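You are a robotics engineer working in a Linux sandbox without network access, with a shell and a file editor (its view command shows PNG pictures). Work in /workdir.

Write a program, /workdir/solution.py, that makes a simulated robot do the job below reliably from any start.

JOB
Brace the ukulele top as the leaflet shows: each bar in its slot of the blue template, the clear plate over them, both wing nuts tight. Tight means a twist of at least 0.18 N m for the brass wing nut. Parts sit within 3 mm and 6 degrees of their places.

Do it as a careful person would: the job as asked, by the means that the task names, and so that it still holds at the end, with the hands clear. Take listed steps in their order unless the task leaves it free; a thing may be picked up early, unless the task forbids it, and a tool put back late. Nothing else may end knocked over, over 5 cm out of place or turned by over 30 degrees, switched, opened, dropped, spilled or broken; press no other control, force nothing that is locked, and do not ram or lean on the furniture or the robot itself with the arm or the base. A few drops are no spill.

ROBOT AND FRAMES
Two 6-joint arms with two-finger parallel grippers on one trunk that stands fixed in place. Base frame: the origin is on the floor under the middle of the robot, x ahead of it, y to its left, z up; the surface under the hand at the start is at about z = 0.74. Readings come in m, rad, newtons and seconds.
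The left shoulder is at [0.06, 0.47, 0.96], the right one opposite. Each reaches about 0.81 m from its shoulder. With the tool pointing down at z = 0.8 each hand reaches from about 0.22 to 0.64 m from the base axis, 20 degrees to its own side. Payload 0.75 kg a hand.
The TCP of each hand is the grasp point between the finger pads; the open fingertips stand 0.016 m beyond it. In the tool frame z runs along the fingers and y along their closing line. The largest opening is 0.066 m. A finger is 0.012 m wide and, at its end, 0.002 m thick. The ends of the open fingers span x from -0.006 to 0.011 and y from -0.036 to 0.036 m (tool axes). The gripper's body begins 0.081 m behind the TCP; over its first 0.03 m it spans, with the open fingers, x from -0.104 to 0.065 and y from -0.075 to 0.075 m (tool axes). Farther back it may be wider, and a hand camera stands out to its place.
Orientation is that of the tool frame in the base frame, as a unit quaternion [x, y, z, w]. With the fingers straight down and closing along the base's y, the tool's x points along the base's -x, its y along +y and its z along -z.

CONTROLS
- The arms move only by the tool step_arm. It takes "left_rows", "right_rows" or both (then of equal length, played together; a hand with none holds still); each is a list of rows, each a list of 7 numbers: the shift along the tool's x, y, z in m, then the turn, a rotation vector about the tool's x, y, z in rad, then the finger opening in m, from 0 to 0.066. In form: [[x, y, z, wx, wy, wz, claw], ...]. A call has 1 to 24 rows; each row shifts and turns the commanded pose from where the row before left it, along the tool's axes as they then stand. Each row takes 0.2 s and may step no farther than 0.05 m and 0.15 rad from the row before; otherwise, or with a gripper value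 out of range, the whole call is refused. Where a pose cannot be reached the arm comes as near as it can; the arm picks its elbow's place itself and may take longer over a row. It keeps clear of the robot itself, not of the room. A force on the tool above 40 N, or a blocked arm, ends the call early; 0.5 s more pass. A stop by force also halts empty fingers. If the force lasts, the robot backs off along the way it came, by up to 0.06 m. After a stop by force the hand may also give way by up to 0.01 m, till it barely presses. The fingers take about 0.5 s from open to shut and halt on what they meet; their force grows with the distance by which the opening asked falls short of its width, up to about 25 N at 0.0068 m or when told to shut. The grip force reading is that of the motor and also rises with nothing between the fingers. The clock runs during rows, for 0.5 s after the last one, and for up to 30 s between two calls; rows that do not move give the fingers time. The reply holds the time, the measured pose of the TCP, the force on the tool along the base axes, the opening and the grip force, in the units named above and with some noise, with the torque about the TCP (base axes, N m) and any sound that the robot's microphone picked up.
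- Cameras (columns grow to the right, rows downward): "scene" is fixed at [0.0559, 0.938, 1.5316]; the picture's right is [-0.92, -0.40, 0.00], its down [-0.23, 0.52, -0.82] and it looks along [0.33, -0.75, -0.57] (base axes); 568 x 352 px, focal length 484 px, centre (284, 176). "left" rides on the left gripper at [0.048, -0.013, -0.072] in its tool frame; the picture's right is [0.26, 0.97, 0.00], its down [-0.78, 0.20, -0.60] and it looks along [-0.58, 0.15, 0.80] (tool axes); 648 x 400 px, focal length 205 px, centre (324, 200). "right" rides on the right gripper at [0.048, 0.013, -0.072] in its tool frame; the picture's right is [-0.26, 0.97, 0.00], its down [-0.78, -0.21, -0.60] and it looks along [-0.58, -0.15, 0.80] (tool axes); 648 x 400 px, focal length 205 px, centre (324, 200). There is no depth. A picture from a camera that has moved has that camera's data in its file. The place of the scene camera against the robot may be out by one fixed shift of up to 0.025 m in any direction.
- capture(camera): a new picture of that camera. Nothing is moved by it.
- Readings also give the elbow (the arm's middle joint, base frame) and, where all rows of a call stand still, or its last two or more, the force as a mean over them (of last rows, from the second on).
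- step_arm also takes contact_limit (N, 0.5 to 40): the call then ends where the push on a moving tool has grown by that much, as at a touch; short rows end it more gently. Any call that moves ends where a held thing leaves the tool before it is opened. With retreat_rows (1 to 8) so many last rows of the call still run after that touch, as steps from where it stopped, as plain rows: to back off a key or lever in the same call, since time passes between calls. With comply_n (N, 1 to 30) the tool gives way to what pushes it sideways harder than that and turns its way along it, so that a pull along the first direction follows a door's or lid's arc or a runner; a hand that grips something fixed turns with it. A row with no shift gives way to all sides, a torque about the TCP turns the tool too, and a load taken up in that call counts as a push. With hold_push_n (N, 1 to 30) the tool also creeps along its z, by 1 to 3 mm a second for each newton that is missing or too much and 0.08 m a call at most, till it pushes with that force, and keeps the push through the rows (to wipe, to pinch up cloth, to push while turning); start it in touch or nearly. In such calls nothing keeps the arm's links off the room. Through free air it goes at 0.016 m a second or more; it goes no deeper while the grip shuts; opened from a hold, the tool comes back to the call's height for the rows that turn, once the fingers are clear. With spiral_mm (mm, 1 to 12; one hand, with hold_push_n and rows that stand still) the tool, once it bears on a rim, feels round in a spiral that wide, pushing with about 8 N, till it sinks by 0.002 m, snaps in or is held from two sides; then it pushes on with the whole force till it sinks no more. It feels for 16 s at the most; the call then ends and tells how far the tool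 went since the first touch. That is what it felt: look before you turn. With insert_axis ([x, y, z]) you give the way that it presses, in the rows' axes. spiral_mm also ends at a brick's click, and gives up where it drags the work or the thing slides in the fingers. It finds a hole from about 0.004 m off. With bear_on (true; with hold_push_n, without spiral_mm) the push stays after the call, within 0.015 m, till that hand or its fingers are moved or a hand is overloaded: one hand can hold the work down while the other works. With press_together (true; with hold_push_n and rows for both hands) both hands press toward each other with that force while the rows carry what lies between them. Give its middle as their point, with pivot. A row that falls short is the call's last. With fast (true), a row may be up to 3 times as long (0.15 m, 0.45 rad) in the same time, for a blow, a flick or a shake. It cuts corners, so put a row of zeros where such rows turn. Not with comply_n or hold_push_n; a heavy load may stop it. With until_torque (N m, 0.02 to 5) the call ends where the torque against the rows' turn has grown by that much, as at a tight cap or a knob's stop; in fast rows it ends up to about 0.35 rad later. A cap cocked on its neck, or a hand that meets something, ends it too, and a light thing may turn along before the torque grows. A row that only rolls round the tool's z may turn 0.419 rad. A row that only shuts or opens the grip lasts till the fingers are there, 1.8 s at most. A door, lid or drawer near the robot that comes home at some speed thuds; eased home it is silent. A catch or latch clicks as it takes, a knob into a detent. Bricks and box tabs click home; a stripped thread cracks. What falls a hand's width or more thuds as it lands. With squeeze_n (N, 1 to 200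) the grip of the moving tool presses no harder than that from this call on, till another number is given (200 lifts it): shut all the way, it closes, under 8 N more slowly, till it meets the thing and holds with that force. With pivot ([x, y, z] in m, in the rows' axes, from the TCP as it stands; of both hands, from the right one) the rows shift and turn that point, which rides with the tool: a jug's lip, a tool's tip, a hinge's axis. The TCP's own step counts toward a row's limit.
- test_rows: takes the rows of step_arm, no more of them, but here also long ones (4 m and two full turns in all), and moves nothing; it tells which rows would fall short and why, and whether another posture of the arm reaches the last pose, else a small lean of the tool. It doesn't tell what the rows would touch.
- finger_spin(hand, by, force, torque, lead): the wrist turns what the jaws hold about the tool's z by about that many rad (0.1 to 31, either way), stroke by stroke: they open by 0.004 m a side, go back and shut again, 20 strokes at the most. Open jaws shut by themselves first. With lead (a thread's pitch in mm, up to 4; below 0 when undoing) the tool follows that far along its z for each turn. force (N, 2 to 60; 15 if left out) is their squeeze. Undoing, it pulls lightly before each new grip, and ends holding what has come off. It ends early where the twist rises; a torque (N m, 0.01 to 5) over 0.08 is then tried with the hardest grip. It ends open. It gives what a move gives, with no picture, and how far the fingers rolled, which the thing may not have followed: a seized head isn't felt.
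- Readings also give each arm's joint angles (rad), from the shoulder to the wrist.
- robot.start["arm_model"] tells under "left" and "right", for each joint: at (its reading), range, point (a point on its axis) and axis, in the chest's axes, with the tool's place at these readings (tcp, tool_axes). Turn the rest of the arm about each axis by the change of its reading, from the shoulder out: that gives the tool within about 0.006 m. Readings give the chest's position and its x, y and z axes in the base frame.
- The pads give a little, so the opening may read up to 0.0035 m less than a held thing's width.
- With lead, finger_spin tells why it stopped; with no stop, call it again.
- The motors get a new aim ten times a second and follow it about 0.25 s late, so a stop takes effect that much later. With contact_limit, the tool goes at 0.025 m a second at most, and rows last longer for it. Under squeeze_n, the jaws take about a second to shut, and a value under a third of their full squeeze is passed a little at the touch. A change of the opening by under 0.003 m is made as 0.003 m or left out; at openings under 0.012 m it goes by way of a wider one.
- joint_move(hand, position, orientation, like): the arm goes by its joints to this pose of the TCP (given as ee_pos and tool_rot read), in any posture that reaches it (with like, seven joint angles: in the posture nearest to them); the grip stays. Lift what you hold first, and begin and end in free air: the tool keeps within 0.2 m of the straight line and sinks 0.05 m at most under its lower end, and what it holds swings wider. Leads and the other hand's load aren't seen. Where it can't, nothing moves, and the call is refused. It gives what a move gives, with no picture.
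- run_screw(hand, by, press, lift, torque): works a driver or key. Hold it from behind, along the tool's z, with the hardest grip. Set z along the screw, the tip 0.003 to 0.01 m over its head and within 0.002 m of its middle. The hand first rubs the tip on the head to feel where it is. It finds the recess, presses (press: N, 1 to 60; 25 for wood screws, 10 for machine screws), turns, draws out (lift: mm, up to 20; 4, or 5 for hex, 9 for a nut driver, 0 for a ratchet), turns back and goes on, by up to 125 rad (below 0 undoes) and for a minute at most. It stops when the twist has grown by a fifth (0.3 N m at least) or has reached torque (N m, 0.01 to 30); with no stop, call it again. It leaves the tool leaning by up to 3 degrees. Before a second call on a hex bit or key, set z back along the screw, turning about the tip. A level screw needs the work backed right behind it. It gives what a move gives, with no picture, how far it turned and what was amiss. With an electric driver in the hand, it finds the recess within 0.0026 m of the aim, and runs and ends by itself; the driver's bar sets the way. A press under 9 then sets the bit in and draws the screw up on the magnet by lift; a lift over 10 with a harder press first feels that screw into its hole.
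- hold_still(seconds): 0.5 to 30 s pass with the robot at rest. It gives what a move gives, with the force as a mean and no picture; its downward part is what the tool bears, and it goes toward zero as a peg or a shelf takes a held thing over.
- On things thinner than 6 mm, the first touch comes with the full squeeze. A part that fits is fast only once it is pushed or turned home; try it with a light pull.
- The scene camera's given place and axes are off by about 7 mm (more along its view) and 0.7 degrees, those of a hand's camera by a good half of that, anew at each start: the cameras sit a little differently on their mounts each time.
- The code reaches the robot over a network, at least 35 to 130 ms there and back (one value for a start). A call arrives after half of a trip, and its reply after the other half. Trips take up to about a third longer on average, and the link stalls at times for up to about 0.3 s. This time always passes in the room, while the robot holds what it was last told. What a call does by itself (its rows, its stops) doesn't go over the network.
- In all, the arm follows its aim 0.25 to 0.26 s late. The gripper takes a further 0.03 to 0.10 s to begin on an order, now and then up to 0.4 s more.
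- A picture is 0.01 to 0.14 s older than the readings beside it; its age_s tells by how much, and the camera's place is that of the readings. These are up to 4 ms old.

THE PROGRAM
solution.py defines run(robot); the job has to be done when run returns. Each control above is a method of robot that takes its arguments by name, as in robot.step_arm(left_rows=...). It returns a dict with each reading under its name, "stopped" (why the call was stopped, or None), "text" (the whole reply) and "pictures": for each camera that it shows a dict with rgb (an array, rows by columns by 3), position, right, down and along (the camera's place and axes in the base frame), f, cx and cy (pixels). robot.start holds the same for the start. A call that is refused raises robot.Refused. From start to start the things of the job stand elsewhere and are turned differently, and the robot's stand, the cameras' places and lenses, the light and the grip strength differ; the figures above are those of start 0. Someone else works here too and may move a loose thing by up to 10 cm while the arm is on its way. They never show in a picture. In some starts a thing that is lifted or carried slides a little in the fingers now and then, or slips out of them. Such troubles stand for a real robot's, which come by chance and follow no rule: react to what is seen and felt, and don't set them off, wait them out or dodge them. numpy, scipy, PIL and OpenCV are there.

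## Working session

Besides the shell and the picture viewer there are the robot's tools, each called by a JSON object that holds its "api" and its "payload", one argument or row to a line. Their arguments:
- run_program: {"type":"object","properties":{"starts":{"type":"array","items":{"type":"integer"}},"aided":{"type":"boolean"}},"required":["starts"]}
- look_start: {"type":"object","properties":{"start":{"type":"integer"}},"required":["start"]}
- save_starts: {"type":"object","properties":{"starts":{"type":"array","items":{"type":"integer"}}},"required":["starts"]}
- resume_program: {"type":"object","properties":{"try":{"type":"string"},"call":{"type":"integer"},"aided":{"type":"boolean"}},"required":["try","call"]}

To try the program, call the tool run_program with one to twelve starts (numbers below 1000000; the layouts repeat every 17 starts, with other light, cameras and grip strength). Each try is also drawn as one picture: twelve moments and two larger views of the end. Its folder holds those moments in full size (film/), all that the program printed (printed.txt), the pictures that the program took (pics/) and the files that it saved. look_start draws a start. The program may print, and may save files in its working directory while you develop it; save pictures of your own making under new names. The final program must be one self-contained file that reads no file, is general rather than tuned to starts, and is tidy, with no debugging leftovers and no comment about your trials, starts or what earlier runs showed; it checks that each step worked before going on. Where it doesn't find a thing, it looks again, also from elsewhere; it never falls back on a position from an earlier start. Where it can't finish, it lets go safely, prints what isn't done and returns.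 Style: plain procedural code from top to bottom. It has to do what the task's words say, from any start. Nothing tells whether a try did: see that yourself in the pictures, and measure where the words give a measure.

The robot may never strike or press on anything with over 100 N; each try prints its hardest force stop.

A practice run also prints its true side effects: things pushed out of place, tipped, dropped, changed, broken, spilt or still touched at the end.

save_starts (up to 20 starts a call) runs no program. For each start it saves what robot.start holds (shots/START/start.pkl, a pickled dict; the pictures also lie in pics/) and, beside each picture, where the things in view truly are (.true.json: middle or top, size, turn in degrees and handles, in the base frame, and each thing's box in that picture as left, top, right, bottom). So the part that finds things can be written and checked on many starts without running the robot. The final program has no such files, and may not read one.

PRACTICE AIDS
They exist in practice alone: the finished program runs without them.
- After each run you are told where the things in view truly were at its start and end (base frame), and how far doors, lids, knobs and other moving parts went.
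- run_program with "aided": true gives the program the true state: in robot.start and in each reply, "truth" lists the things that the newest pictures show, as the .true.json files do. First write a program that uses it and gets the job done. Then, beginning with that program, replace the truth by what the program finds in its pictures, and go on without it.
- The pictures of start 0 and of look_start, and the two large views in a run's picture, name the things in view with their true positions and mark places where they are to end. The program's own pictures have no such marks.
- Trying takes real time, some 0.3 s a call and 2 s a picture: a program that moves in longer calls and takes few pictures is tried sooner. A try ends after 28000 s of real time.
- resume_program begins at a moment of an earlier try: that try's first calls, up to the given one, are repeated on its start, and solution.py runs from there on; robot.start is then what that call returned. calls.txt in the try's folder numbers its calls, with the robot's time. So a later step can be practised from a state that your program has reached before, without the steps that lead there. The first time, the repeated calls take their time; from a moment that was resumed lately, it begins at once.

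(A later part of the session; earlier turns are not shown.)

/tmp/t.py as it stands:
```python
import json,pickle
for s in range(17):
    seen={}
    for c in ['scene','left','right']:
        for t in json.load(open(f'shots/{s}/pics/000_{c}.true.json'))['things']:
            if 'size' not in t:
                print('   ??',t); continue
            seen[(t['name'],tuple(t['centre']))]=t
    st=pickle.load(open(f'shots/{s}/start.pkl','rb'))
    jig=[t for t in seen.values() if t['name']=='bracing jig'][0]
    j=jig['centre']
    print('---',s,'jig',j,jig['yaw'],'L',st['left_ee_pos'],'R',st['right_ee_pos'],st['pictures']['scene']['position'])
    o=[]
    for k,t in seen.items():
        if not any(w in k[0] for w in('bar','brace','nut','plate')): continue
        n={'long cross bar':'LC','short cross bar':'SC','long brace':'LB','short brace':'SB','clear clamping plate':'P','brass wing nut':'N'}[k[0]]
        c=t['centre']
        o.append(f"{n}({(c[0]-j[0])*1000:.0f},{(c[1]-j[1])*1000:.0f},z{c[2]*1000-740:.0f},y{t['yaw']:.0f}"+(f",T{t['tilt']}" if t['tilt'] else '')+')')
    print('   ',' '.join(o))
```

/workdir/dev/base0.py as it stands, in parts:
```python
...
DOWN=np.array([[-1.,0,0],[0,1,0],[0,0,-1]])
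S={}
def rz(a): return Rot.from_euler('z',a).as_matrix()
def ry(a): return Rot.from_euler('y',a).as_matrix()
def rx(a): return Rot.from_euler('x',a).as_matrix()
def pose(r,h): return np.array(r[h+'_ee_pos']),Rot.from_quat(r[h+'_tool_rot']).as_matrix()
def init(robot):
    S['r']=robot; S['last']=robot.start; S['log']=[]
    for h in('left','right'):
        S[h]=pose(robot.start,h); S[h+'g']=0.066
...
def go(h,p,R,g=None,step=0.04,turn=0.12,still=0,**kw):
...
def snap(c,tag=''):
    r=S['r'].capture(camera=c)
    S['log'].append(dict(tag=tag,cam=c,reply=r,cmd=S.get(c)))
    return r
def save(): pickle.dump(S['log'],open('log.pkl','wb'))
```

View /workdir/v/a.png

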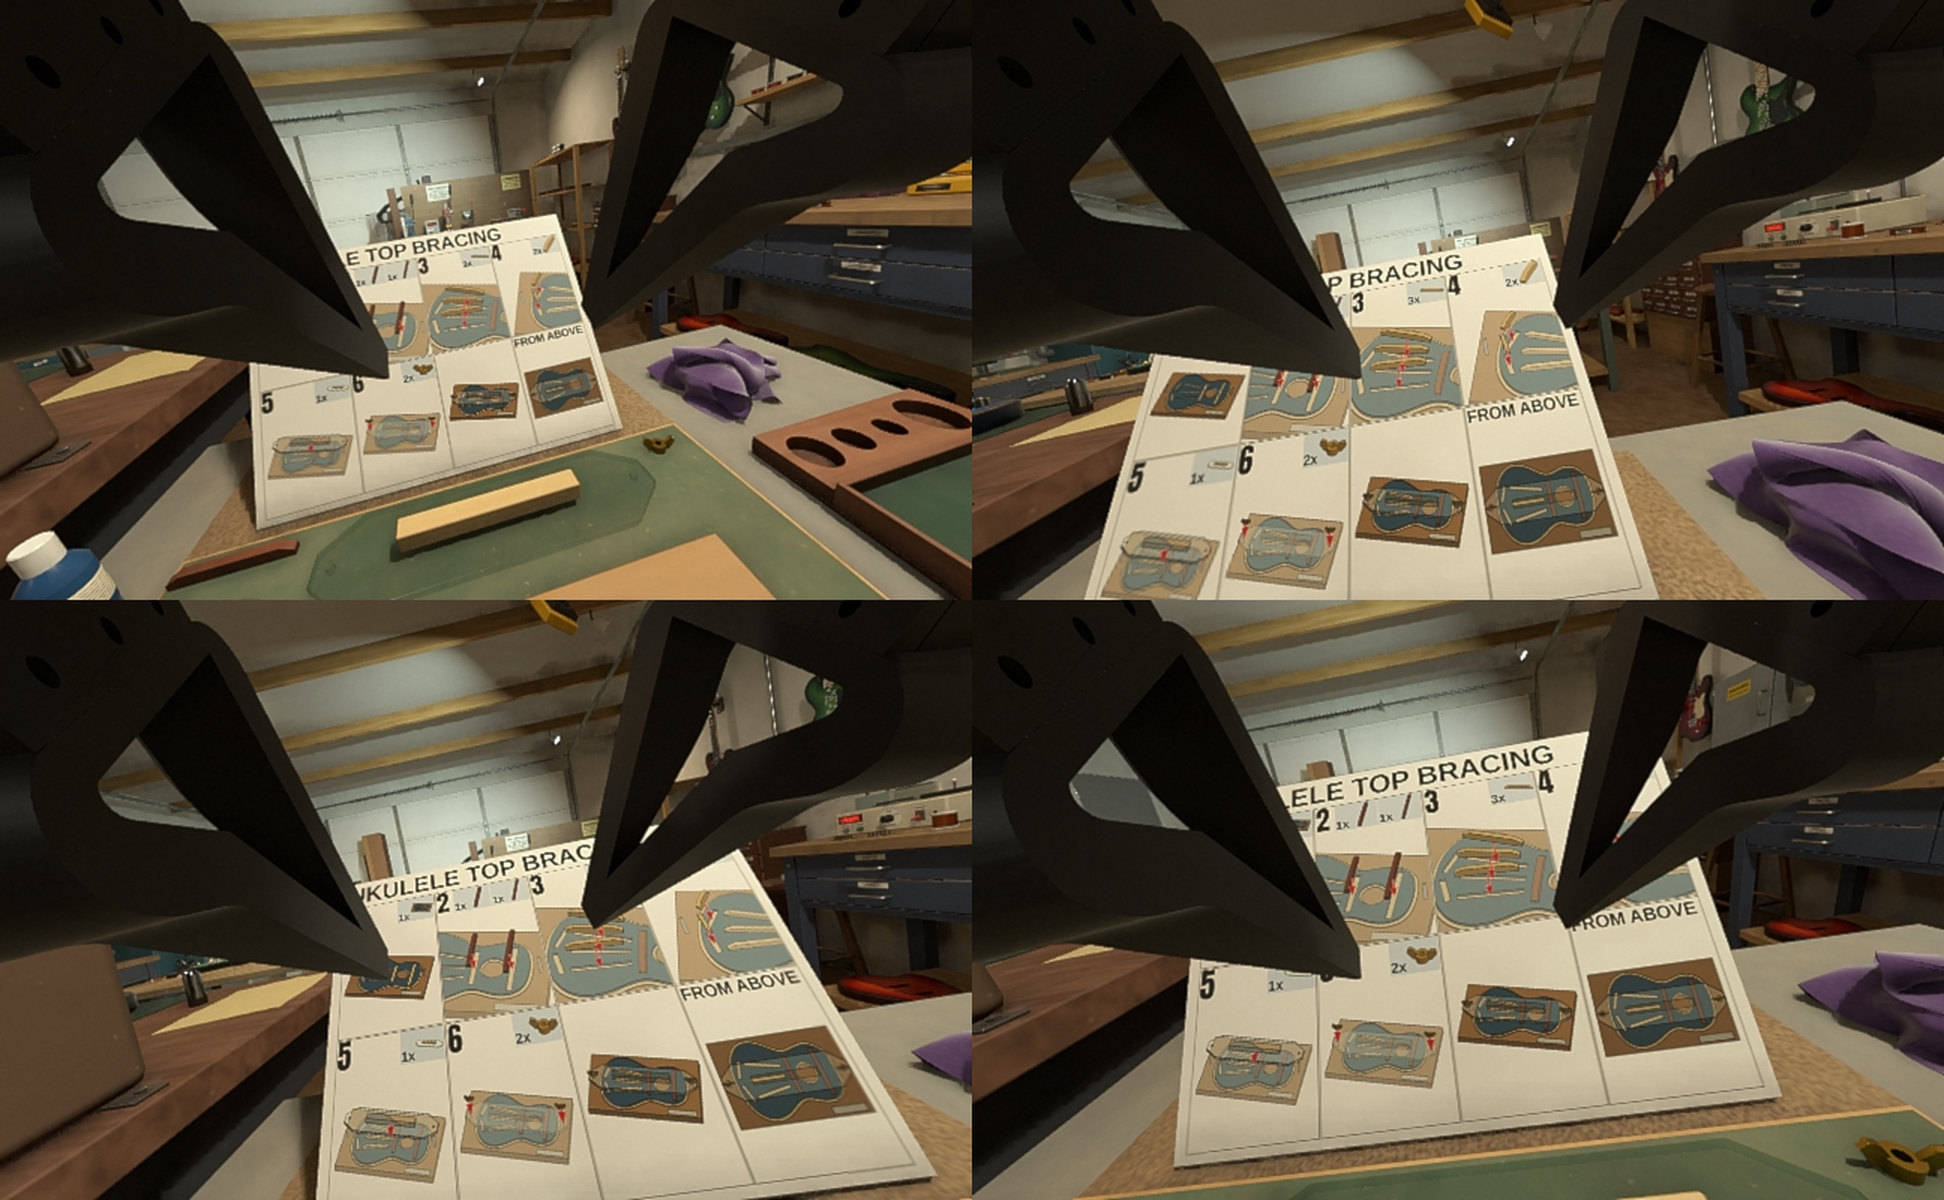

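View /workdir/v/b.png

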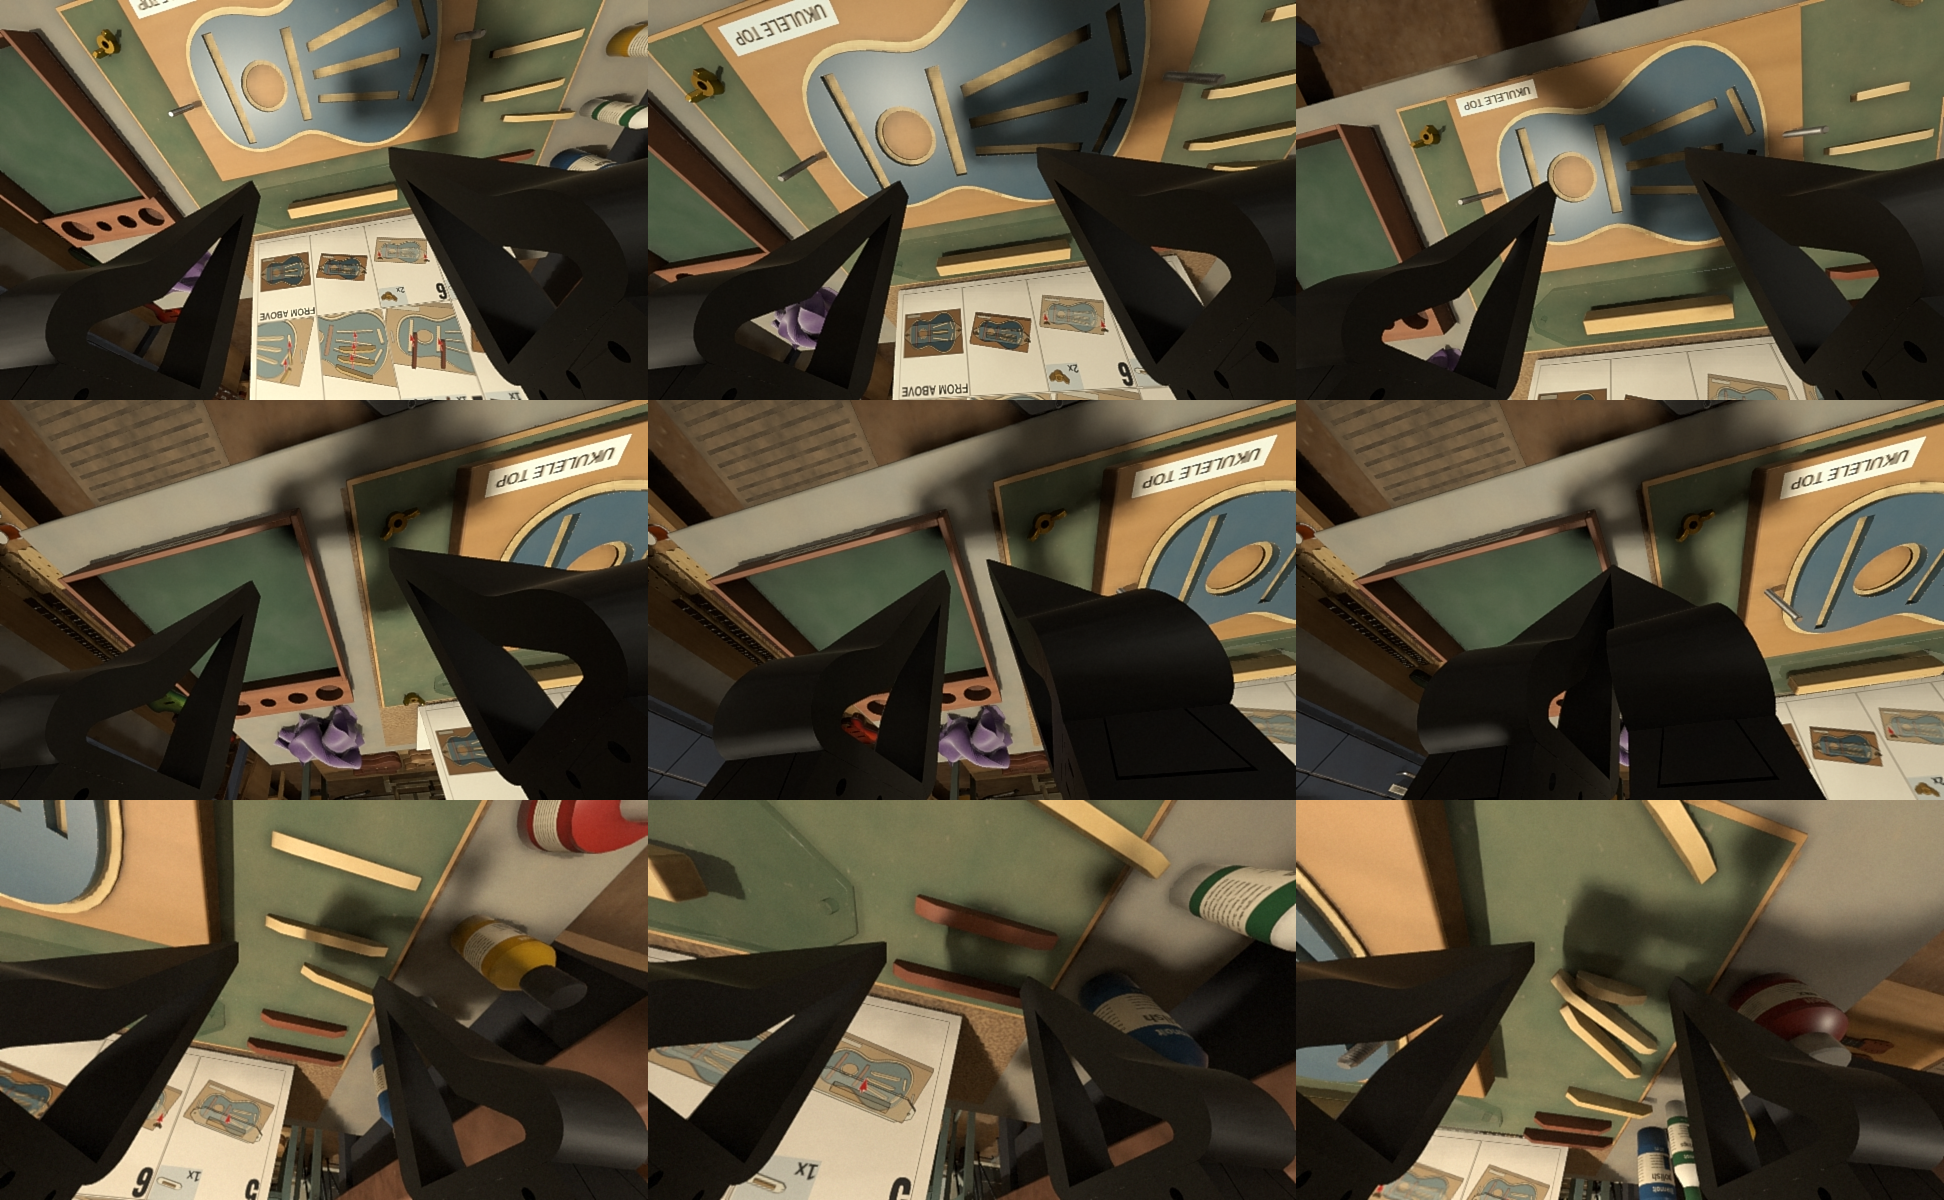

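{"api": "save_starts", "payload": {
  "starts": [17,18,19,23,24,27,30,40,44,47]
}}

```text
shots/17: start.pkl, pics/000_scene.true.json, pics/000_right.true.json, pics/000_left.true.json
shots/18: start.pkl, pics/000_scene.true.json, pics/000_right.true.json, pics/000_left.true.json
shots/19: start.pkl, pics/000_scene.true.json, pics/000_right.true.json, pics/000_left.true.json
shots/23: start.pkl, pics/000_scene.true.json, pics/000_right.true.json, pics/000_left.true.json
shots/24: start.pkl, pics/000_scene.true.json, pics/000_right.true.json, pics/000_left.true.json
shots/27: start.pkl, pics/000_scene.true.json, pics/000_right.true.json, pics/000_left.true.json
shots/30: start.pkl, pics/000_scene.true.json, pics/000_right.true.json, pics/000_left.true.json
shots/40: start.pkl, pics/000_scene.true.json, pics/000_right.true.json, pics/000_left.true.json
shots/44: start.pkl, pics/000_scene.true.json, pics/000_right.true.json, pics/000_left.true.json
shots/47: start.pkl, pics/000_scene.true.json, pics/000_right.true.json, pics/000_left.true.json
```

```bash
cd /workdir; sed -i 's/for s in range(17):/import sys\nfor s in map(int,sys.argv[1:]):/; s/print(.   ??.,t); continue/continue/' /tmp/t.py; cp /tmp/t.py dev/layouts.py; python3 dev/layouts.py 17 18 19 23 24 27 30 40 44 47
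```

```text
--- 17 jig [0.413, -0.065, 0.777] -90.0 L [0.3017, 0.1848, 1.089] R [0.2794, -0.0739, 1.0849] [ 0.2516 -0.5991  1.5053]
    LC(205,238,z13,y-90) SC(160,238,z13,y-90) LB(107,268,z13,y81) LB(70,238,z13,y-90) LB(25,238,z13,y-90) SB(-20,238,z13,y-90) SB(-97,247,z13,y59) P(175,0,z20,y-90) N(-72,-206,z15,y-61) N(199,-193,z15,y76)
--- 18 jig [0.463, -0.015, 0.777] -90.0 L [0.3577, 0.2153, 1.0651] R [0.2822, -0.059, 1.0624] [0.1389 0.7294 1.8174]
    LC(205,238,z13,y-90) SC(160,238,z13,y-90) LB(115,238,z13,y-90) LB(70,238,z13,y-90) LB(4,214,z13,y180) SB(-28,273,z13,y9) SB(-102,298,z13,y-136,T14) P(175,0,z20,y-90) N(124,-263,z6,y-24,T125) N(-74,-233,z15,y15)
--- 19 jig [0.463, 0.085, 0.777] -90.0 L [0.3356, 0.3258, 1.0476] R [0.3524, 0.0013, 0.9623] [0.1166 0.7141 1.3902]
    LC(-9,244,z13,y-89) SC(167,219,z13,y83) LB(92,276,z13,y-179) LB(106,312,z3,y-4,T90) LB(25,238,z13,y-90) SB(-98,291,z13,y-54) SB(-60,257,z13,y85) P(175,0,z20,y-90) N(177,-219,z15,y95) N(-51,-215,z15,y-48)
--- 23 jig [0.313, 0.035, 0.777] -90.0 L [0.4081, 0.4019, 1.0205] R [0.2865, 0.0216, 0.9631] [-0.2383 -0.4526  1.1227]
    LC(205,238,z13,y-90) SC(160,238,z13,y-90) LB(143,305,z7,y180,T125) LB(70,238,z13,y-90) LB(-18,282,z13,y173) SB(129,198,z13,y-86) P(175,0,z20,y-90) N(-14,-261,z6,y-176,T125) N(-67,-223,z15,y54)
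--- 24 jig [0.413, -0.015, 0.777] -90.0 L [0.3341, 0.3095, 1.0936] R [0.347, -0.0633, 1.025] [ 0.0821 -0.9361  1.5588]
    LC(205,238,z13,y-90) SC(-4,238,z13,y162) LB(115,238,z13,y-90) LB(61,249,z13,y88) LB(-132,252,z6,y105,T180) SB(-34,185,z13,y11) SB(-2,278,z13,y-173) P(175,0,z20,y-90) N(14,-199,z15,y43) N(169,-232,z15,y-74)
--- 27 jig [0.313, 0.135, 0.777] -90.0 L [0.3163, 0.3794, 1.0873] R [0.2867, 0.0212, 0.9629] [-0.1288  1.1066  1.4946]
    LC(205,238,z13,y-90) SC(160,238,z13,y-90) LB(115,238,z13,y-90) LB(-8,237,z13,y-103) LB(25,238,z13,y-90) SB(-67,287,z13,y-22) SB(-84,246,z13,y-177) P(175,0,z20,y-90) N(-58,-233,z15,y-114) N(128,-229,z15,y91)
--- 30 jig [0.363, -0.015, 0.777] -90.0 L [0.3354, 0.3346, 0.9934] R [0.2862, -0.0354, 1.06] [ 0.1667 -0.6745  1.4068]
    LC(205,238,z13,y-90) SC(94,247,z13,y86) LB(254,328,z6,y-67) LB(53,221,z13,y92) LB(25,238,z13,y-90) SB(-42,280,z13,y121) SB(-93,254,z13,y14) P(175,0,z20,y-90) N(-28,-260,z6,y0,T125) N(-90,-252,z7,y-1,T90)
--- 40 jig [0.313, 0.035, 0.777] -90.0 L [0.3535, 0.4302, 1.0458] R [0.3521, -0.0017, 0.9625] [ 0.048  -0.4457  1.4512]
    LC(205,238,z13,y-90) SC(160,238,z13,y-90) LB(143,305,z7,y180,T125) LB(70,238,z13,y-90) LB(-18,282,z13,y173) SB(-92,214,z13,y-108) SB(129,198,z13,y-86) P(175,0,z20,y-90) N(-14,-261,z6,y-176,T125) N(-67,-223,z15,y54)
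--- 44 jig [0.313, 0.135, 0.777] -90.0 L [0.3456, 0.4151, 1.0308] R [0.3522, 0.0035, 0.9626] [ 0.0346 -0.2841  1.5841]
    LC(205,238,z13,y-90) SC(160,238,z13,y-90) LB(115,238,z13,y-90) LB(-8,237,z13,y-103) LB(25,238,z13,y-90) SB(-67,287,z13,y-22) SB(-84,246,z13,y-177) P(175,0,z20,y-90) N(-58,-233,z15,y-114) N(129,-229,z15,y91)
--- 47 jig [0.363, -0.015, 0.777] -90.0 L [0.3888, 0.3269, 1.0467] R [0.3438, -0.0766, 1.036] [-0.1721 -0.9843  2.0846]
    LC(205,238,z13,y-90) SC(94,247,z13,y86) LB(254,328,z6,y-67) LB(53,221,z13,y92) LB(25,238,z13,y-90) SB(-42,280,z13,y121) SB(-93,254,z13,y14) P(175,0,z20,y-90) N(-28,-260,z6,y0,T125) N(-90,-252,z7,y-1,T90)
```

```bash
cd /workdir; cat > dev/kin.py <<'E'
UPPER,FORE,HAND=0.3059,0.300,0.1997
SIDE={'left':1,'right':-1}
def ik(h,p,R):
    """returns az, upper elevation, elbow bend, roll, pitch, spin or None"""
    d=np.array(p)-HAND*R[:,2]-[0.06,0.47*SIDE[h],0.96]
    az=np.arctan2(d[1],d[0]); r=np.hypot(d[0],d[1])
    c=(r*r+d[2]**2-UPPER**2-FORE**2)/(2*UPPER*FORE)
    if abs(c)>1: return None
    e=np.arccos(c)
    up=np.arctan2(d[2],r)+np.arctan2(FORE*np.sin(e),UPPER+FORE*c)
    F=rz(az)@ry(e-up)
    M=F.T@R
    pitch=np.arccos(M[0,2]); roll=np.arctan2(M[1,2],-M[2,2])
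    N=(rx(roll)@ry(pitch)).T@M
    spin=np.arctan2(N[2,1],N[1,1])
    return np.array([az,up,e,roll,pitch,spin])
def ok(h,p,R):
    q=ik(h,p,R)
    return q is not None and q[1]>0.19 and q[2]>0.25 and 0.25<q[4]<2.15 and abs(q[5])<2.95
E
cat dev/base0.py dev/kin.py > /tmp/k.py; cat >> /tmp/k.py <<'E'
L=pickle.load(open('runs/003_start0/log.pkl','rb'))
for l in L:
    h=l['cam']; r=l['reply']; p,R=pose(r,h)
    print(h,r[h+'_joint angles'],np.round(ik(h,p,R),3))
print(L[0]['reply']['pictures']['right'].keys())
E
python3 /tmp/k.py
```

```text
Traceback (most recent call last):
  File "/tmp/k.py", line 57, in <module>
    h=l['cam']; r=l['reply']; p,R=pose(r,h)
                                  ~~~~^^^^^
  File "/tmp/k.py", line 8, in pose
    def pose(r,h): return np.array(r[h+'_ee_pos']),Rot.from_quat(r[h+'_tool_rot']).as_matrix()
                                   ~^^^^^^^^^^^^^
KeyError: 'right_ee_pos'
```

```bash
cd /workdir; python3 -c "
import pickle
L=pickle.load(open('runs/003_start0/log.pkl','rb'))
r=L[0]['reply']; print(r.keys(), r['text'], {k:v for k,v in r['pictures']['right'].items() if k!='rgb'}, str(r['truth'])[:500])"
```

```text
dict_keys(['stopped', 'text', 'taken', 'truth', 'pictures']) taken {'position': array([ 0.3671, -0.054 ,  1.0265]), 'right': array([0.2003, 0.966 , 0.1632]), 'down': array([ 0.2151, -0.2058,  0.9547]), 'along': array([ 0.9558, -0.156 , -0.2489]), 'f': 204.7, 'cx': 324.0, 'cy': 200.0, 'age_s': 0.045} [{'name': 'long cross bar', 'centre': [0.618, 0.173, 0.753], 'size': [0.108, 0.009, 0.013], 'yaw': -90.0, 'tilt': 0, 'foot_top_z': [0.747, 0.76]}, {'name': 'short cross bar', 'centre': [0.573, 0.173, 0.753], 'size': [0.084, 0.009, 0.013], 'yaw': -90.0, 'tilt': 0, 'foot_top_z': [0.747, 0.76]}, {'name': 'long brace', 'centre': [0.52, 0.203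, 0.753], 'size': [0.088, 0.007, 0.013], 'yaw': 81.0, 'tilt': 0, 'foot_top_z': [0.747, 0.76]}, {'name': 'long brace', 'centre': [0.483, 0.173, 0.753], 'size': [0
```

```bash
cd /workdir; sed -i "s/reply=r,cmd=S.get(c))/pic=r['pictures'][c],truth=r.get('truth'),last={k:v for k,v in S['last'].items() if k not in('pictures','truth')},cmd=S.get(c))/" dev/base0.py
cat >> dev/kin.py <<'E'
def look(h,tgt,dist,yaw,pitch,roll=0,ang=0.25):
    R=rz(yaw)@ry(pitch)@rx(roll)@DOWN
    cam=np.array([0.048,-0.013*SIDE[h],-0.072])
    d=R@np.array([-np.sin(ang),0.1*SIDE[h],np.cos(ang)]); d/=np.linalg.norm(d)
    return np.array(tgt)-dist*d-R@cam,R
E
cat dev/base0.py dev/kin.py - > solution.py <<'E'
def run(robot):
    init(robot)
    rng=np.random.default_rng(1)
    jig=np.array([t for t in robot.start['truth'] if t['name']=='bracing jig'][0]['centre'])
    for h in ('right','left'):
        o='left' if h=='right' else 'right'
        go(o,[0.3,0.42*SIDE[o],1.02],DOWN)
        n=0
        while n<24:
            p,R=look(h,jig+[rng.uniform(-.03,.03),rng.uniform(-.06,.06),-0.01],rng.uniform(0.15,0.28),rng.uniform(-1.6,1.6)-0.5*SIDE[h],rng.uniform(-0.35,0.45),rng.uniform(-0.4,0.4))
            if p[2]<0.86 or p[0]>0.56 or not ok(h,p,R): continue
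            p0,R0=S[h]; w=Rot.from_matrix(R0.T@R).as_rotvec()
            if np.linalg.norm(w)>2.2: continue
            if not all(ok(h,p0+(p-p0)*t,R0@Rot.from_rotvec(w*t).as_matrix()) for t in np.linspace(0.2,1,9)): continue
            r=go(h,p,R,still=1); print('   q',r[h+'_joint angles'],np.round(ik(h,*pose(r,h)),3)); snap(h,'jig'); n+=1
        go(h,[0.36,0.1*SIDE[h],0.95],DOWN)
        p=np.array([0.38,0.1*SIDE[h],0.88])
        go(h,p,DOWN)
        for ax in range(3):
            for d in [2]*6+[-2]*8:
                p=p+np.eye(3)[ax]*d*1e-3; go(h,p,DOWN)
    save()
E
```

```text
(no output)
```

{"api": "run_program", "payload": {
  "starts": [0,5],
  "aided": true
}}

```text
start 0: the program ran to its end; ended at 201 s after 186 calls; force stops 0; side effects: none; picture: runs/005_start0/film.png
truly, at the start (base frame, m): long cross bar middle [0.618, 0.173, 0.753], turned -90.0 degrees; short cross bar middle [0.573, 0.173, 0.753], turned -90.0 degrees; long brace middle [0.52, 0.203, 0.753], turned 81.0 degrees; long brace middle [0.483, 0.173, 0.753], turned -90.0 degrees; long brace middle [0.438, 0.173, 0.753], turned -90.0 degrees; short brace middle [0.393, 0.173, 0.753], turned -90.0 degrees; short brace middle [0.316, 0.182, 0.753], turned 59.0 degrees; clear clamping plate middle [0.588, -0.065, 0.76], turned -90.0 degrees; brass wing nut middle [0.341, -0.271, 0.755], turned -61.0 degrees; brass wing nut middle [0.612, -0.258, 0.755], turned 76.0 degrees; bracing jig middle [0.413, -0.065, 0.777], turned -90.0 degrees; green job board middle [0.473, -0.035, 0.743], turned -90.0 degrees; fret wax bottle middle [0.383, 0.275, 0.766], turned -90.0 degrees; fretboard oil bottle middle [0.458, 0.275, 0.78], turned -90.0 degrees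; string cleaner bottle middle [0.528, 0.275, 0.782], turned -90.0 degrees; guitar polish bottle middle [0.603, 0.275, 0.79], turned -90.0 degrees
truly, at the end (base frame, m): long cross bar middle [0.618, 0.173, 0.753], turned -90.0 degrees; short cross bar middle [0.573, 0.173, 0.753], turned -90.0 degrees; long brace middle [0.52, 0.203, 0.753], turned 81.0 degrees; long brace middle [0.483, 0.173, 0.753], turned -90.0 degrees; long brace middle [0.438, 0.173, 0.753], turned -90.0 degrees; short brace middle [0.393, 0.173, 0.753], turned -90.0 degrees; short brace middle [0.316, 0.182, 0.753], turned 59.0 degrees; clear clamping plate middle [0.588, -0.065, 0.76], turned -90.0 degrees; brass wing nut middle [0.341, -0.271, 0.755], turned -61.0 degrees; brass wing nut middle [0.612, -0.258, 0.755], turned 76.0 degrees; bracing jig middle [0.413, -0.065, 0.777], turned -90.0 degrees; green job board middle [0.473, -0.035, 0.743], turned -90.0 degrees; fret wax bottle middle [0.383, 0.275, 0.766], turned -90.0 degrees; fretboard oil bottle middle [0.458, 0.275, 0.78], turned -90.0 degrees; string cleaner bottle middle [0.528, 0.275, 0.782], turned -90.0 degrees; guitar polish bottle middle [0.603, 0.275, 0.79], turned -90.0 degrees
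659 stop None t 184.9 pics []
left cmd [0.376 0.104 0.88 ] err mm [ 0.7  3.  -0.9] deg [0.8  0.34 0.  ] F [-4.0, 5.1, -2.1] gap 0.0659 stop None t 185.7 pics []
left cmd [0.376 0.102 0.88 ] err mm [1.2 2.  1.9] deg [0.34 0.   0.  ] F [-5.7, 7.6, 0.5] gap 0.0659 stop None t 186.6 pics []
left cmd [0.376 0.1   0.88 ] err mm [0.8 1.7 1.8] deg [0.46 0.   0.  ] F [-6.0, 6.9, -0.9] gap 0.0659 stop None t 187.4 pics []
left cmd [0.376 0.098 0.88 ] err mm [1.1 1.6 2.3] deg [0.46 0.   0.  ] F [-5.5, 7.1, -0.9] gap 0.0659 stop None t 188.3 pics []
left cmd [0.376 0.096 0.88 ] err mm [1.3 2.4 2.4] deg [0.34 0.   0.  ] F [-6.9, 7.1, -0.3] gap 0.0659 stop None t 189.3 pics []
left cmd [0.376 0.096 0.882] err mm [0.9 2.2 0.8] deg [0.46 0.11 0.  ] F [-5.3, 5.9, -0.5] gap 0.0659 stop None t 190.1 pics []
left cmd [0.376 0.096 0.884] err mm [ 0.6  2.3 -0.5] deg [0.69 0.23 0.  ] F [-4.8, 5.5, -1.2] gap 0.0659 stop None t 191.1 pics []
left cmd [0.376 0.096 0.886] err mm [ 0.3  2.3 -2. ] deg [0.8  0.34 0.  ] F [-4.2, 5.3, -2.2] gap 0.0659 stop None t 191.9 pics []
left cmd [0.376 0.096 0.888] err mm [-0.1  2.8 -3.8] deg [0.92 0.46 0.  ] F [-3.1, 3.8, -2.0] gap 0.0659 stop None t 192.8 pics []
left cmd [0.376 0.096 0.89 ] err mm [-0.1  2.7 -5.1] deg [1.03 0.46 0.  ] F [-2.3, 1.6, -1.9] gap 0.0659 stop None t 193.6 pics []
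left cmd [0.376 0.096 0.892] err mm [-0.2  2.8 -6.7] deg [1.15 0.46 0.  ] F [-1.8, 1.4, -2.2] gap 0.0659 stop None t 194.4 pics []
left cmd [0.376 0.096 0.89 ] err mm [-0.1  2.9 -4.4] deg [1.15 0.46 0.  ] F [-2.8, 4.1, -2.6] gap 0.0659 stop None t 195.3 pics []
left cmd [0.376 0.096 0.888] err mm [ 0.   2.8 -2.2] deg [1.03 0.46 0.  ] F [-1.6, 2.5, -0.5] gap 0.0659 stop None t 196.1 pics []
left cmd [0.376 0.096 0.886] err mm [ 0.5  2.2 -0.2] deg [0.92 0.34 0.  ] F [-1.6, 1.9, 0.8] gap 0.0659 stop None t 197.0 pics []
left cmd [0.376 0.096 0.884] err mm [0.9 1.6 1.9] deg [0.69 0.23 0.  ] F [-1.5, 3.7, 1.0] gap 0.0659 stop None t 197.8 pics []
left cmd [0.376 0.096 0.882] err mm [2.  0.4 4.1] deg [0.34 0.   0.  ] F [-1.0, 1.3, 1.0] gap 0.0659 stop None t 198.7 pics []
left cmd [0.376 0.096 0.88 ] err mm [ 2.8 -0.9  6. ] deg [ 0.11 -0.34  0.  ] F [1.1, -1.8, 2.8] gap 0.0659 stop None t 199.5 pics []
left cmd [0.376 0.096 0.878] err mm [ 2.8 -0.7  6.9] deg [ 0.   -0.34  0.  ] F [0.8, -1.6, 2.3] gap 0.0659 stop None t 200.3 pics []
left cmd [0.376 0.096 0.876] err mm [ 2.6 -0.3  6.9] deg [ 0.   -0.34  0.  ] F [2.0, -0.7, 2.8] gap 0.0659 stop None t 201.2 pics []

start 5: the program ran to its end; ended at 203 s after 186 calls; force stops 0; side effects: none; picture: runs/005_start5/film.png
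truly, at the start (base frame, m): long cross bar middle [0.618, 0.223, 0.753], turned -90.0 degrees; short cross bar middle [0.436, 0.214, 0.753], turned 86.0 degrees; long brace middle [0.547, 0.219, 0.753], turned 28.0 degrees; long brace middle [0.483, 0.223, 0.753], turned -90.0 degrees; long brace middle [0.392, 0.241, 0.753], turned 109.0 degrees; short brace middle [0.308, 0.294, 0.751], turned 75.0 degrees; short brace middle [0.288, -0.021, 0.746], turned -83.0 degrees; clear clamping plate middle [0.588, -0.015, 0.76], turned -90.0 degrees; brass wing nut middle [0.343, -0.213, 0.755], turned -33.0 degrees; brass wing nut middle [0.47, -0.277, 0.746], turned -179.0 degrees; bracing jig middle [0.413, -0.015, 0.777], turned -90.0 degrees; fret wax bottle middle [0.383, 0.325, 0.766], turned -90.0 degrees; green job board middle [0.473, 0.015, 0.743], turned -90.0 degrees; fretboard oil bottle middle [0.458, 0.325, 0.78], turned -90.0 degrees; string cleaner bottle middle [0.528, 0.325, 0.782], turned -90.0 degrees; guitar polish bottle middle [0.603, 0.325, 0.79], turned -90.0 degrees
truly, at the end (base frame, m): long cross bar middle [0.618, 0.223, 0.753], turned -90.0 degrees; short cross bar middle [0.436, 0.214, 0.753], turned 86.0 degrees; long brace middle [0.547, 0.219, 0.753], turned 28.0 degrees; long brace middle [0.483, 0.223, 0.753], turned -90.0 degrees; long brace middle [0.392, 0.241, 0.753], turned 109.0 degrees; short brace middle [0.308, 0.294, 0.751], turned 75.0 degrees; short brace middle [0.288, -0.021, 0.746], turned -83.0 degrees; clear clamping plate middle [0.588, -0.015, 0.76], turned -90.0 degrees; brass wing nut middle [0.343, -0.213, 0.755], turned -33.0 degrees; bracing jig middle [0.413, -0.015, 0.777], turned -90.0 degrees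; green job board middle [0.473, 0.015, 0.743], turned -90.0 degrees; fret wax bottle middle [0.383, 0.325, 0.766], turned -90.0 degrees; fretboard oil bottle middle [0.458, 0.325, 0.78], turned -90.0 degrees; string cleaner bottle middle [0.528, 0.325, 0.782], turned -90.0 degrees; wooden care kit middle [0.448, -0.4, 0.755], turned -90.0 degrees; guitar polish bottle middle [0.603, 0.325, 0.79], turned -90.0 degrees
t 187.9 pics []
left cmd [0.376 0.104 0.88 ] err mm [ 0.6  3.8 -3.6] deg [0.34 0.46 0.11] F [-2.3, 2.8, -2.3] gap 0.0661 stop None t 188.7 pics []
left cmd [0.376 0.102 0.88 ] err mm [ 1.4  3.7 -1.4] deg [0.11 0.11 0.  ] F [-4.5, 4.3, -1.4] gap 0.0661 stop None t 189.5 pics []
left cmd [0.376 0.1   0.88 ] err mm [1.2 3.1 0.9] deg [-0.11  0.    0.  ] F [-4.5, 6.0, -1.6] gap 0.0661 stop None t 190.3 pics []
left cmd [0.376 0.098 0.88 ] err mm [1.  2.8 2.2] deg [-0.23 -0.11  0.  ] F [-4.1, 6.3, 0.6] gap 0.0661 stop None t 191.1 pics []
left cmd [0.376 0.096 0.88 ] err mm [0.4 3.4 2.7] deg [-0.23 -0.11 -0.11] F [-5.2, 5.5, 0.0] gap 0.0661 stop None t 191.9 pics []
left cmd [0.376 0.096 0.882] err mm [0.5 2.4 1. ] deg [-0.11 -0.11  0.  ] F [-2.2, 2.9, 0.3] gap 0.0661 stop None t 192.8 pics []
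left cmd [0.376 0.096 0.884] err mm [-0.7  2.7 -1.1] deg [0.11 0.11 0.  ] F [-3.6, 3.6, -1.3] gap 0.0661 stop None t 193.6 pics []
left cmd [0.376 0.096 0.886] err mm [-0.2  2.  -1.7] deg [0.11 0.11 0.  ] F [-3.6, 4.4, -1.3] gap 0.0661 stop None t 194.4 pics []
left cmd [0.376 0.096 0.888] err mm [-0.8  2.7 -3.6] deg [0.34 0.34 0.  ] F [-2.0, 2.9, -1.2] gap 0.0661 stop None t 195.2 pics []
left cmd [0.376 0.096 0.89 ] err mm [-0.7  3.  -4.5] deg [0.46 0.34 0.  ] F [-1.7, 2.5, -2.3] gap 0.0661 stop None t 196.0 pics []
left cmd [0.376 0.096 0.892] err mm [-0.1  1.8 -3.9] deg [0.34 0.34 0.  ] F [-3.1, 2.2, -1.8] gap 0.0661 stop None t 196.8 pics []
left cmd [0.376 0.096 0.89 ] err mm [ 0.   1.6 -1.8] deg [0.23 0.34 0.  ] F [1.1, -0.1, 0.3] gap 0.0661 stop None t 197.7 pics []
left cmd [0.376 0.096 0.888] err mm [0.5 0.8 0.3] deg [0.   0.11 0.  ] F [1.1, -0.9, 0.7] gap 0.0661 stop None t 198.5 pics []
left cmd [0.376 0.096 0.886] err mm [1.1 0.3 2.1] deg [-0.11 -0.11  0.  ] F [0.0, -0.3, 1.1] gap 0.0661 stop None t 199.3 pics []
left cmd [0.376 0.096 0.884] err mm [ 1.8 -0.5  3.9] deg [-0.46 -0.34  0.  ] F [0.5, -0.4, 2.7] gap 0.0661 stop None t 200.1 pics []
left cmd [0.376 0.096 0.882] err mm [1.2 0.3 4.1] deg [-0.34 -0.23  0.  ] F [1.8, -1.5, 1.9] gap 0.0661 stop None t 200.9 pics []
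left cmd [0.376 0.096 0.88 ] err mm [1.4 0.  5.6] deg [-0.46 -0.34  0.  ] F [0.2, -0.4, 2.2] gap 0.0661 stop None t 201.7 pics []
left cmd [0.376 0.096 0.878] err mm [ 1.2 -0.3  5.7] deg [-0.46 -0.34  0.  ] F [0.2, -0.9, 2.9] gap 0.0661 stop None t 202.5 pics []
left cmd [0.376 0.096 0.876] err mm [ 1.6 -0.4  5.9] deg [-0.46 -0.34  0.  ] F [0.4, -0.7, 3.1] gap 0.0661 stop None t 203.3 pics []
```

```bash
cd /workdir; cat dev/base0.py dev/kin.py > /tmp/k.py; cat >> /tmp/k.py <<'E'
import re
np.set_printoptions(linewidth=200,suppress=True)
for run in ['005_start0']:
  T=open(f'runs/{run}/printed.txt').read().splitlines()
  print(T[2]);print(T[4]);print(T[6]); 
  k=0
  for l in T:
    m=re.match(r'(\w+) cmd \[(.*?)\] err mm \[(.*?)\] deg \[(.*?)\] F',l)
    if not m: continue
    h=m[1]; p,e,w=[np.array(m[i].split(),float) for i in (2,3,4)]
    if abs(p[2]-0.88)<0.02 and abs(p[0]-.38)<0.02 and h=='right':
        q0=ik(h,p,DOWN); q1=ik(h,p+e/1000,Rot.from_rotvec(np.radians(w)).as_matrix()@DOWN)
        if k==0: Q=q0
        k+=1
        print(np.round((p-[.38,-.1,.88])*1000),e,'cmd',np.round((q0-Q)*1000,1),'err',np.round((q1-q0)*1000,1))
L=pickle.load(open('runs/005_start0/log.pkl','rb'))
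for l in L[:24]:
    h=l['cam']; print(np.round((ik(h,*pose(l['last'],h))-ik(h,*l['cmd']))*1000,1), np.round((pose(l['last'],h)[0]-l['cmd'][0])*1000,1))
E
python3 /tmp/k.py
```

```text
   q [0.67, 0.668, 0.0, 1.094, 0.258, 1.332, 1.628] [0.67  0.707 0.899 0.257 1.332 1.629]
   q [1.031, 0.681, 0.0, 1.215, -0.232, 1.138, 0.78] [ 1.031  0.694  1.019 -0.232  1.138  0.781]
   q [0.688, 0.246, 0.0, 1.77, 0.344, 0.887, 0.716] [0.688 1.129 1.574 0.342 0.885 0.718]
[-6. 75. -6.] [ 0.4 -0.5 -7.7] cmd [0. 0. 0. 0. 0. 0.] err [ -1.7 -24.9 -19.9   1.6  15.8   5.8]
[17. 27. 16.] [-6.  -4.3  0.7] cmd [-87.8 117.8 137.9   0.  -20.  -87.8] err [  1.8  24.3  40.8   4.4 -11.5   4.6]
[-7.  7. 13.] [ 0.7  1.7 -2.7] cmd [ -78.   224.4  335.7    0.  -111.3  -78. ] err [ 1.8 -7.7 -3.8 -1.9 -5.9 -3.5]
[ 3. 74.  5.] [-0.7  1.3  1.7] cmd [-14.2 -12.5 -61.2   0.   48.7 -14.2] err [ 1.1 -0.3 -6.3  3.5  4.4  2.5]
[ 1. -1. -5.] [ 0.5  1.9 -7.4] cmd [ -99.7  207.6  370.5    0.  -163.   -99.7] err [ -0.1 -28.6 -23.8   5.   15.2  -7.3]
[  0.  86. -10.] [-0.4 -1.1  2. ] cmd [   2.9  -60.3 -100.4    0.    40.1    2.9] err [-2.   7.4  7.1  4.   0.1  3.8]
[-2. 66. -7.] [-2.  -2.8  0.1] cmd [-14.   18.4  38.2   0.  -19.8 -14. ] err [ 1.1  5.1  9.2 -3.1  7.2 -0.5]
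[0. 0. 0.] [0.  1.1 6.5] cmd [ -97.6  213.3  362.8    0.  -149.4  -97.6] err [ 1.7 10.6 -4.6 -0.7  6.9  1.9]
[2. 0. 0.] [-2.   1.   4.6] cmd [-100.7  209.   355.2    0.  -146.2 -100.7] err [ 4.6 11.2  3.1 -0.4  2.4  2.8]
[4. 0. 0.] [-2.5 -0.7  2.6] cmd [-103.7  204.6  347.5    0.  -142.9 -103.7] err [ 3.5 11.2 10.4 -1.5 -0.4  2.1]
[6. 0. 0.] [-1.4 -0.8  1.5] cmd [-106.8  200.2  339.8    0.  -139.6 -106.8] err [ 1.1  8.7  9.9 -0.2 -3.9 -0.7]
[8. 0. 0.] [-1.9 -0.5  1.2] cmd [-109.8  195.7  332.     0.  -136.3 -109.8] err [ 2.3  8.8 11.1 -0.2 -5.   0.4]
[10.  0.  0.] [-2.2  0.   0.8] cmd [-112.9  191.2  324.1    0.  -132.9 -112.9] err [ 3.4  7.7 10.7 -0.2 -5.7  1.5]
[12.  0.  0.] [-1.   0.2  1.9] cmd [-115.9  186.7  316.2    0.  -129.5 -115.9] err [ 1.8  5.9  3.6 -0.2 -0.4  1.9]
[10.  0.  0.] [1.  0.2 1.9] cmd [-112.9  191.2  324.1    0.  -132.9 -112.9] err [-1.2  1.3 -4.4 -0.2  3.  -1.1]
[8. 0. 0.] [ 1.7 -1.1  0.2] cmd [-109.8  195.7  332.     0.  -136.3 -109.8] err [-4.1 -2.6 -5.3  0.2  5.4 -4.2]
[6. 0. 0.] [ 1.7 -1.1 -1.5] cmd [-106.8  200.2  339.8    0.  -139.6 -106.8] err [-4.3 -8.5 -9.5  0.5  9.4 -6.3]
[4. 0. 0.] [ 1.5 -2.6 -4.9] cmd [-103.7  204.6  347.5    0.  -142.9 -103.7] err [ -5.5 -11.4  -2.5  -0.6   3.8  -7.2]
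[2. 0. 0.] [ 0.6 -1.6 -6.2] cmd [-100.7  209.   355.2    0.  -146.2 -100.7] err [ -2.9 -15.4  -4.8  -0.5   5.   -4.6]
[0. 0. 0.] [ 0.5 -2.2 -8.2] cmd [ -97.6  213.3  362.8    0.  -149.4  -97.6] err [ -3.7 -18.1  -2.4  -0.1   2.7  -5.6]
[-2.  0.  0.] [ 1.2 -2.7 -8.7] cmd [ -94.5  217.7  370.3    0.  -152.6  -94.5] err [ -4.9 -20.1  -3.9  -1.5   3.8  -6.3]
[-4.  0.  0.] [ 0.9 -1.9 -9. ] cmd [ -91.4  221.9  377.7    0.  -155.8  -91.4] err [ -3.9 -20.8  -4.   -0.    1.6  -5.9]
[-4.  2.  0.] [-0.1 -3.4 -9. ] cmd [ -88.7  216.9  369.     0.  -152.1  -88.7] err [ -4.4 -14.9   6.3   0.   -2.7  -6.3]
[-4.  4.  0.] [-0.3 -3.3 -7.5] cmd [ -86.1  211.9  360.2    0.  -148.3  -86.1] err [-3.8 -9.  11.2 -0.4 -7.4 -3.6]
[-4.  6.  0.] [ 0.6 -2.9 -4.3] cmd [ -83.4  206.8  351.4    0.  -144.6  -83.4] err [-4.5 -5.9  5.1 -0.7 -1.  -4.2]
[-4.  8.  0.] [ 0.7 -2.4 -1.9] cmd [ -80.8  201.7  342.4    0.  -140.7  -80.8] err [-4.3  0.5  7.6  0.2 -4.4 -4.4]
[-4. 10.  0.] [ 1.9 -2.5  1. ] cmd [ -78.2  196.5  333.4    0.  -136.9  -78.2] err [-6.1  5.4  5.9 -0.2 -3.2 -6. ]
[-4. 12.  0.] [ 1.1 -3.4  1.6] cmd [ -75.7  191.3  324.3    0.  -133.   -75.7] err [-6.  10.2 12.2 -0.3 -4.7 -5.9]
[-4. 10.  0.] [ 1.2 -1.3  1.6] cmd [ -78.2  196.5  333.4    0.  -136.9  -78.2] err [-3.5  4.5  2.2 -0.3 -0.4 -3.4]
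[-4.  8.  0.] [1.1 0.6 1.5] cmd [ -80.8  201.7  342.4    0.  -140.7  -80.8] err [-0.8 -0.3 -5.8 -0.3  2.8 -0.7]
[-4.  6.  0.] [-0.1  1.2 -0.6] cmd [ -83.4  206.8  351.4    0.  -144.6  -83.4] err [ 1.6 -5.4 -7.3  0.3  4.6  1.5]
[-4.  4.  0.] [-0.6  1.7 -3.3] cmd [ -86.1  211.9  360.2    0.  -148.3  -86.1] err [  3.5 -11.9  -8.9  -0.8   4.2   3.7]
[-4.  2.  0.] [-0.6  1.8 -4.6] cmd [ -88.7  216.9  369.     0.  -152.1  -88.7] err [  2.9 -16.5 -12.4   1.    7.2   2.6]
[-4.  0.  0.] [-1.   1.5 -7. ] cmd [ -91.4  221.9  377.7    0.  -155.8  -91.4] err [  3.6 -20.8 -11.1  -0.2   6.    3.7]
[-4. -2.  0.] [-1.6  1.4 -8. ] cmd [ -94.1  226.9  386.4    0.  -159.4  -94.1] err [  4.3 -22.4 -10.2   0.1   6.3   4.3]
[-4. -4.  0.] [-1.1  1.6 -8.7] cmd [ -96.7  231.9  394.9    0.  -163.   -96.7] err [  3.9 -24.8 -11.9   0.1   5.5   3.8]
[-4. -4.  2.] [-1.   1.1 -8.9] cmd [ -96.7  234.4  392.1    0.  -157.7  -96.7] err [  3.2 -22.1  -6.5  -0.3  -0.    3.3]
[-4. -4.  4.] [-0.8  0.9 -9.8] cmd [ -96.7  236.9  389.2    0.  -152.4  -96.7] err [  2.6 -21.2  -1.7  -0.4  -6.7   0.9]
[-4. -4.  6.] [-1.1  0.2 -9.4] cmd [ -96.7  239.3  386.3    0.  -147.   -96.7] err [  1.6 -19.1   0.7   1.1  -5.7  -0.8]
[-4. -4.  8.] [ -2.2  -0.6 -10.6] cmd [ -96.7  241.7  383.4    0.  -141.7  -96.7] err [  2.6 -20.9   1.9   0.1  -1.5   2.5]
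[-4. -4. 10.] [ -2.6  -1.2 -11.9] cmd [ -96.7  244.1  380.4    0.  -136.3  -96.7] err [  1.7 -22.7   3.4   2.   -0.7   1. ]
[-4. -4. 12.] [ -2.5  -1.5 -11.8] cmd [ -96.7  246.4  377.3    0.  -130.9  -96.7] err [  1.1 -21.9   4.5   2.   -1.    0.4]
[-4. -4. 10.] [-2.4 -1.4 -9.5] cmd [ -96.7  244.1  380.4    0.  -136.3  -96.7] err [  1.7 -18.8   1.6   0.5   3.7   1.5]
[-4. -4.  8.] [-1.2 -1.6 -7.1] cmd [ -96.7  241.7  383.4    0.  -141.7  -96.7] err [ -0.3 -16.1  -2.4   0.1   7.5  -0.3]
[-4. -4.  6.] [-0.7 -0.4 -5.2] cmd [ -96.7  239.3  386.3    0.  -147.   -96.7] err [  0.1 -13.1  -4.1   1.1   5.   -0.3]
[-4. -4.  4.] [-0.4 -0.2 -4.1] cmd [ -96.7  236.9  389.2    0.  -152.4  -96.7] err [ -0.6 -10.1  -2.8   2.3   2.4  -1.4]
[-4. -4.  2.] [-0.1  0.  -2.5] cmd [ -96.7  234.4  392.1    0.  -157.7  -96.7] err [-0.1 -8.4 -5.6  0.7  5.5 -0.3]
[-4. -4.  0.] [ 0.2  0.3 -1.1] cmd [ -96.7  231.9  394.9    0.  -163.   -96.7] err [-0.6 -5.2 -5.1  1.9  3.9 -1.3]
[-4. -4. -2.] [0.6 0.7 0.8] cmd [ -96.7  229.3  397.7    0.  -168.3  -96.7] err [-0.6 -2.8 -7.7  1.6  6.2 -1.2]
[-4. -4. -4.] [0.4 0.4 1. ] cmd [ -96.7  226.8  400.4    0.  -173.6  -96.7] err [-0.6  0.4 -2.9  1.4  1.8 -1.1]
[ 1.4 -0.  -6.9  1.2 12.4  2.6] [-1.3  0.4  2.1]
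[ -1.9 -23.4 -17.6   4.3  15.5   1.1] [ 0.4 -0.5 -7.7]
[  4.3 -11.5  -1.7  -7.    1.6  13.1] [-1.1  0.4 -5. ]
[ 3.1 20.1 28.4  1.5 -3.4  6.9] [-6.  -4.3  0.7]
[ 1.3 -8.4 -3.1  0.7 -6.8 -6.2] [ 0.7  1.7 -2.7]
[ 2.3 11.1 12.8  3.7 -5.5  4.8] [-2.6  0.3  2. ]
[-0.5  4.6 -0.4 -5.6  4.9  9.8] [ 0.3 -1.5  2.2]
[ 2.9 -0.5 -6.9  2.6  4.9  3.6] [-1.5  1.5  1.6]
[ 3.8  2.8 -7.4  2.9  5.3 -6.4] [-1.6  2.1  3.4]
[  1.5 -14.9   4.7   0.2  -4.    0.3] [-1.2 -0.1 -8.8]
[  1.   -2.8 -11.3   3.8   7.1   2.3] [-0.7  1.3  1.7]
[  1.3 -18.9  -2.4   6.2  -0.5  -3.9] [-1.9  0.3 -9.2]
[ 0.1  6.2  4.3 -1.1 -2.   2.5] [ 0.1 -0.2  2.1]
[ -0.5 -27.3 -21.6   6.9  13.8  -9.5] [ 0.5  1.9 -7.4]
[-1.6  6.2  4.1  4.1  2.5  3.6] [-0.4 -1.1  2. ]
[ -6.6  16.6  32.6   5.4 -20.7  -4.9] [-0.4 -3.8 -0.3]
[-2.   6.6 12.5  6.6 -6.2 -3.6] [-0.6 -0.2  0.5]
[ -5.2 -17.9  -2.6  11.6   0.  -10.5] [ 0.7 -0.7 -8. ]
[ 0.1  7.1  9.3  4.4 -4.7  0.7] [-1.2  0.2  1.3]
[  0.4 -18.1  -0.9   4.4  -4.6  -2.2] [ 0.   0.7 -7.3]
[-2.1 10.7 10.8  5.9 -7.4 -6.8] [-0.5 -0.8  1.7]
[  0.9 -16.   -7.4  -5.7   8.9   5.4] [ 0.5 -0.6 -5.3]
[-1.7  9.5 13.3 -3.5 -5.6  3.2] [-0.4 -2.8  0.8]
[ 0.9  5.6  6.7  0.1  9.9 -3.8] [-2.  -2.8  0.1]
```

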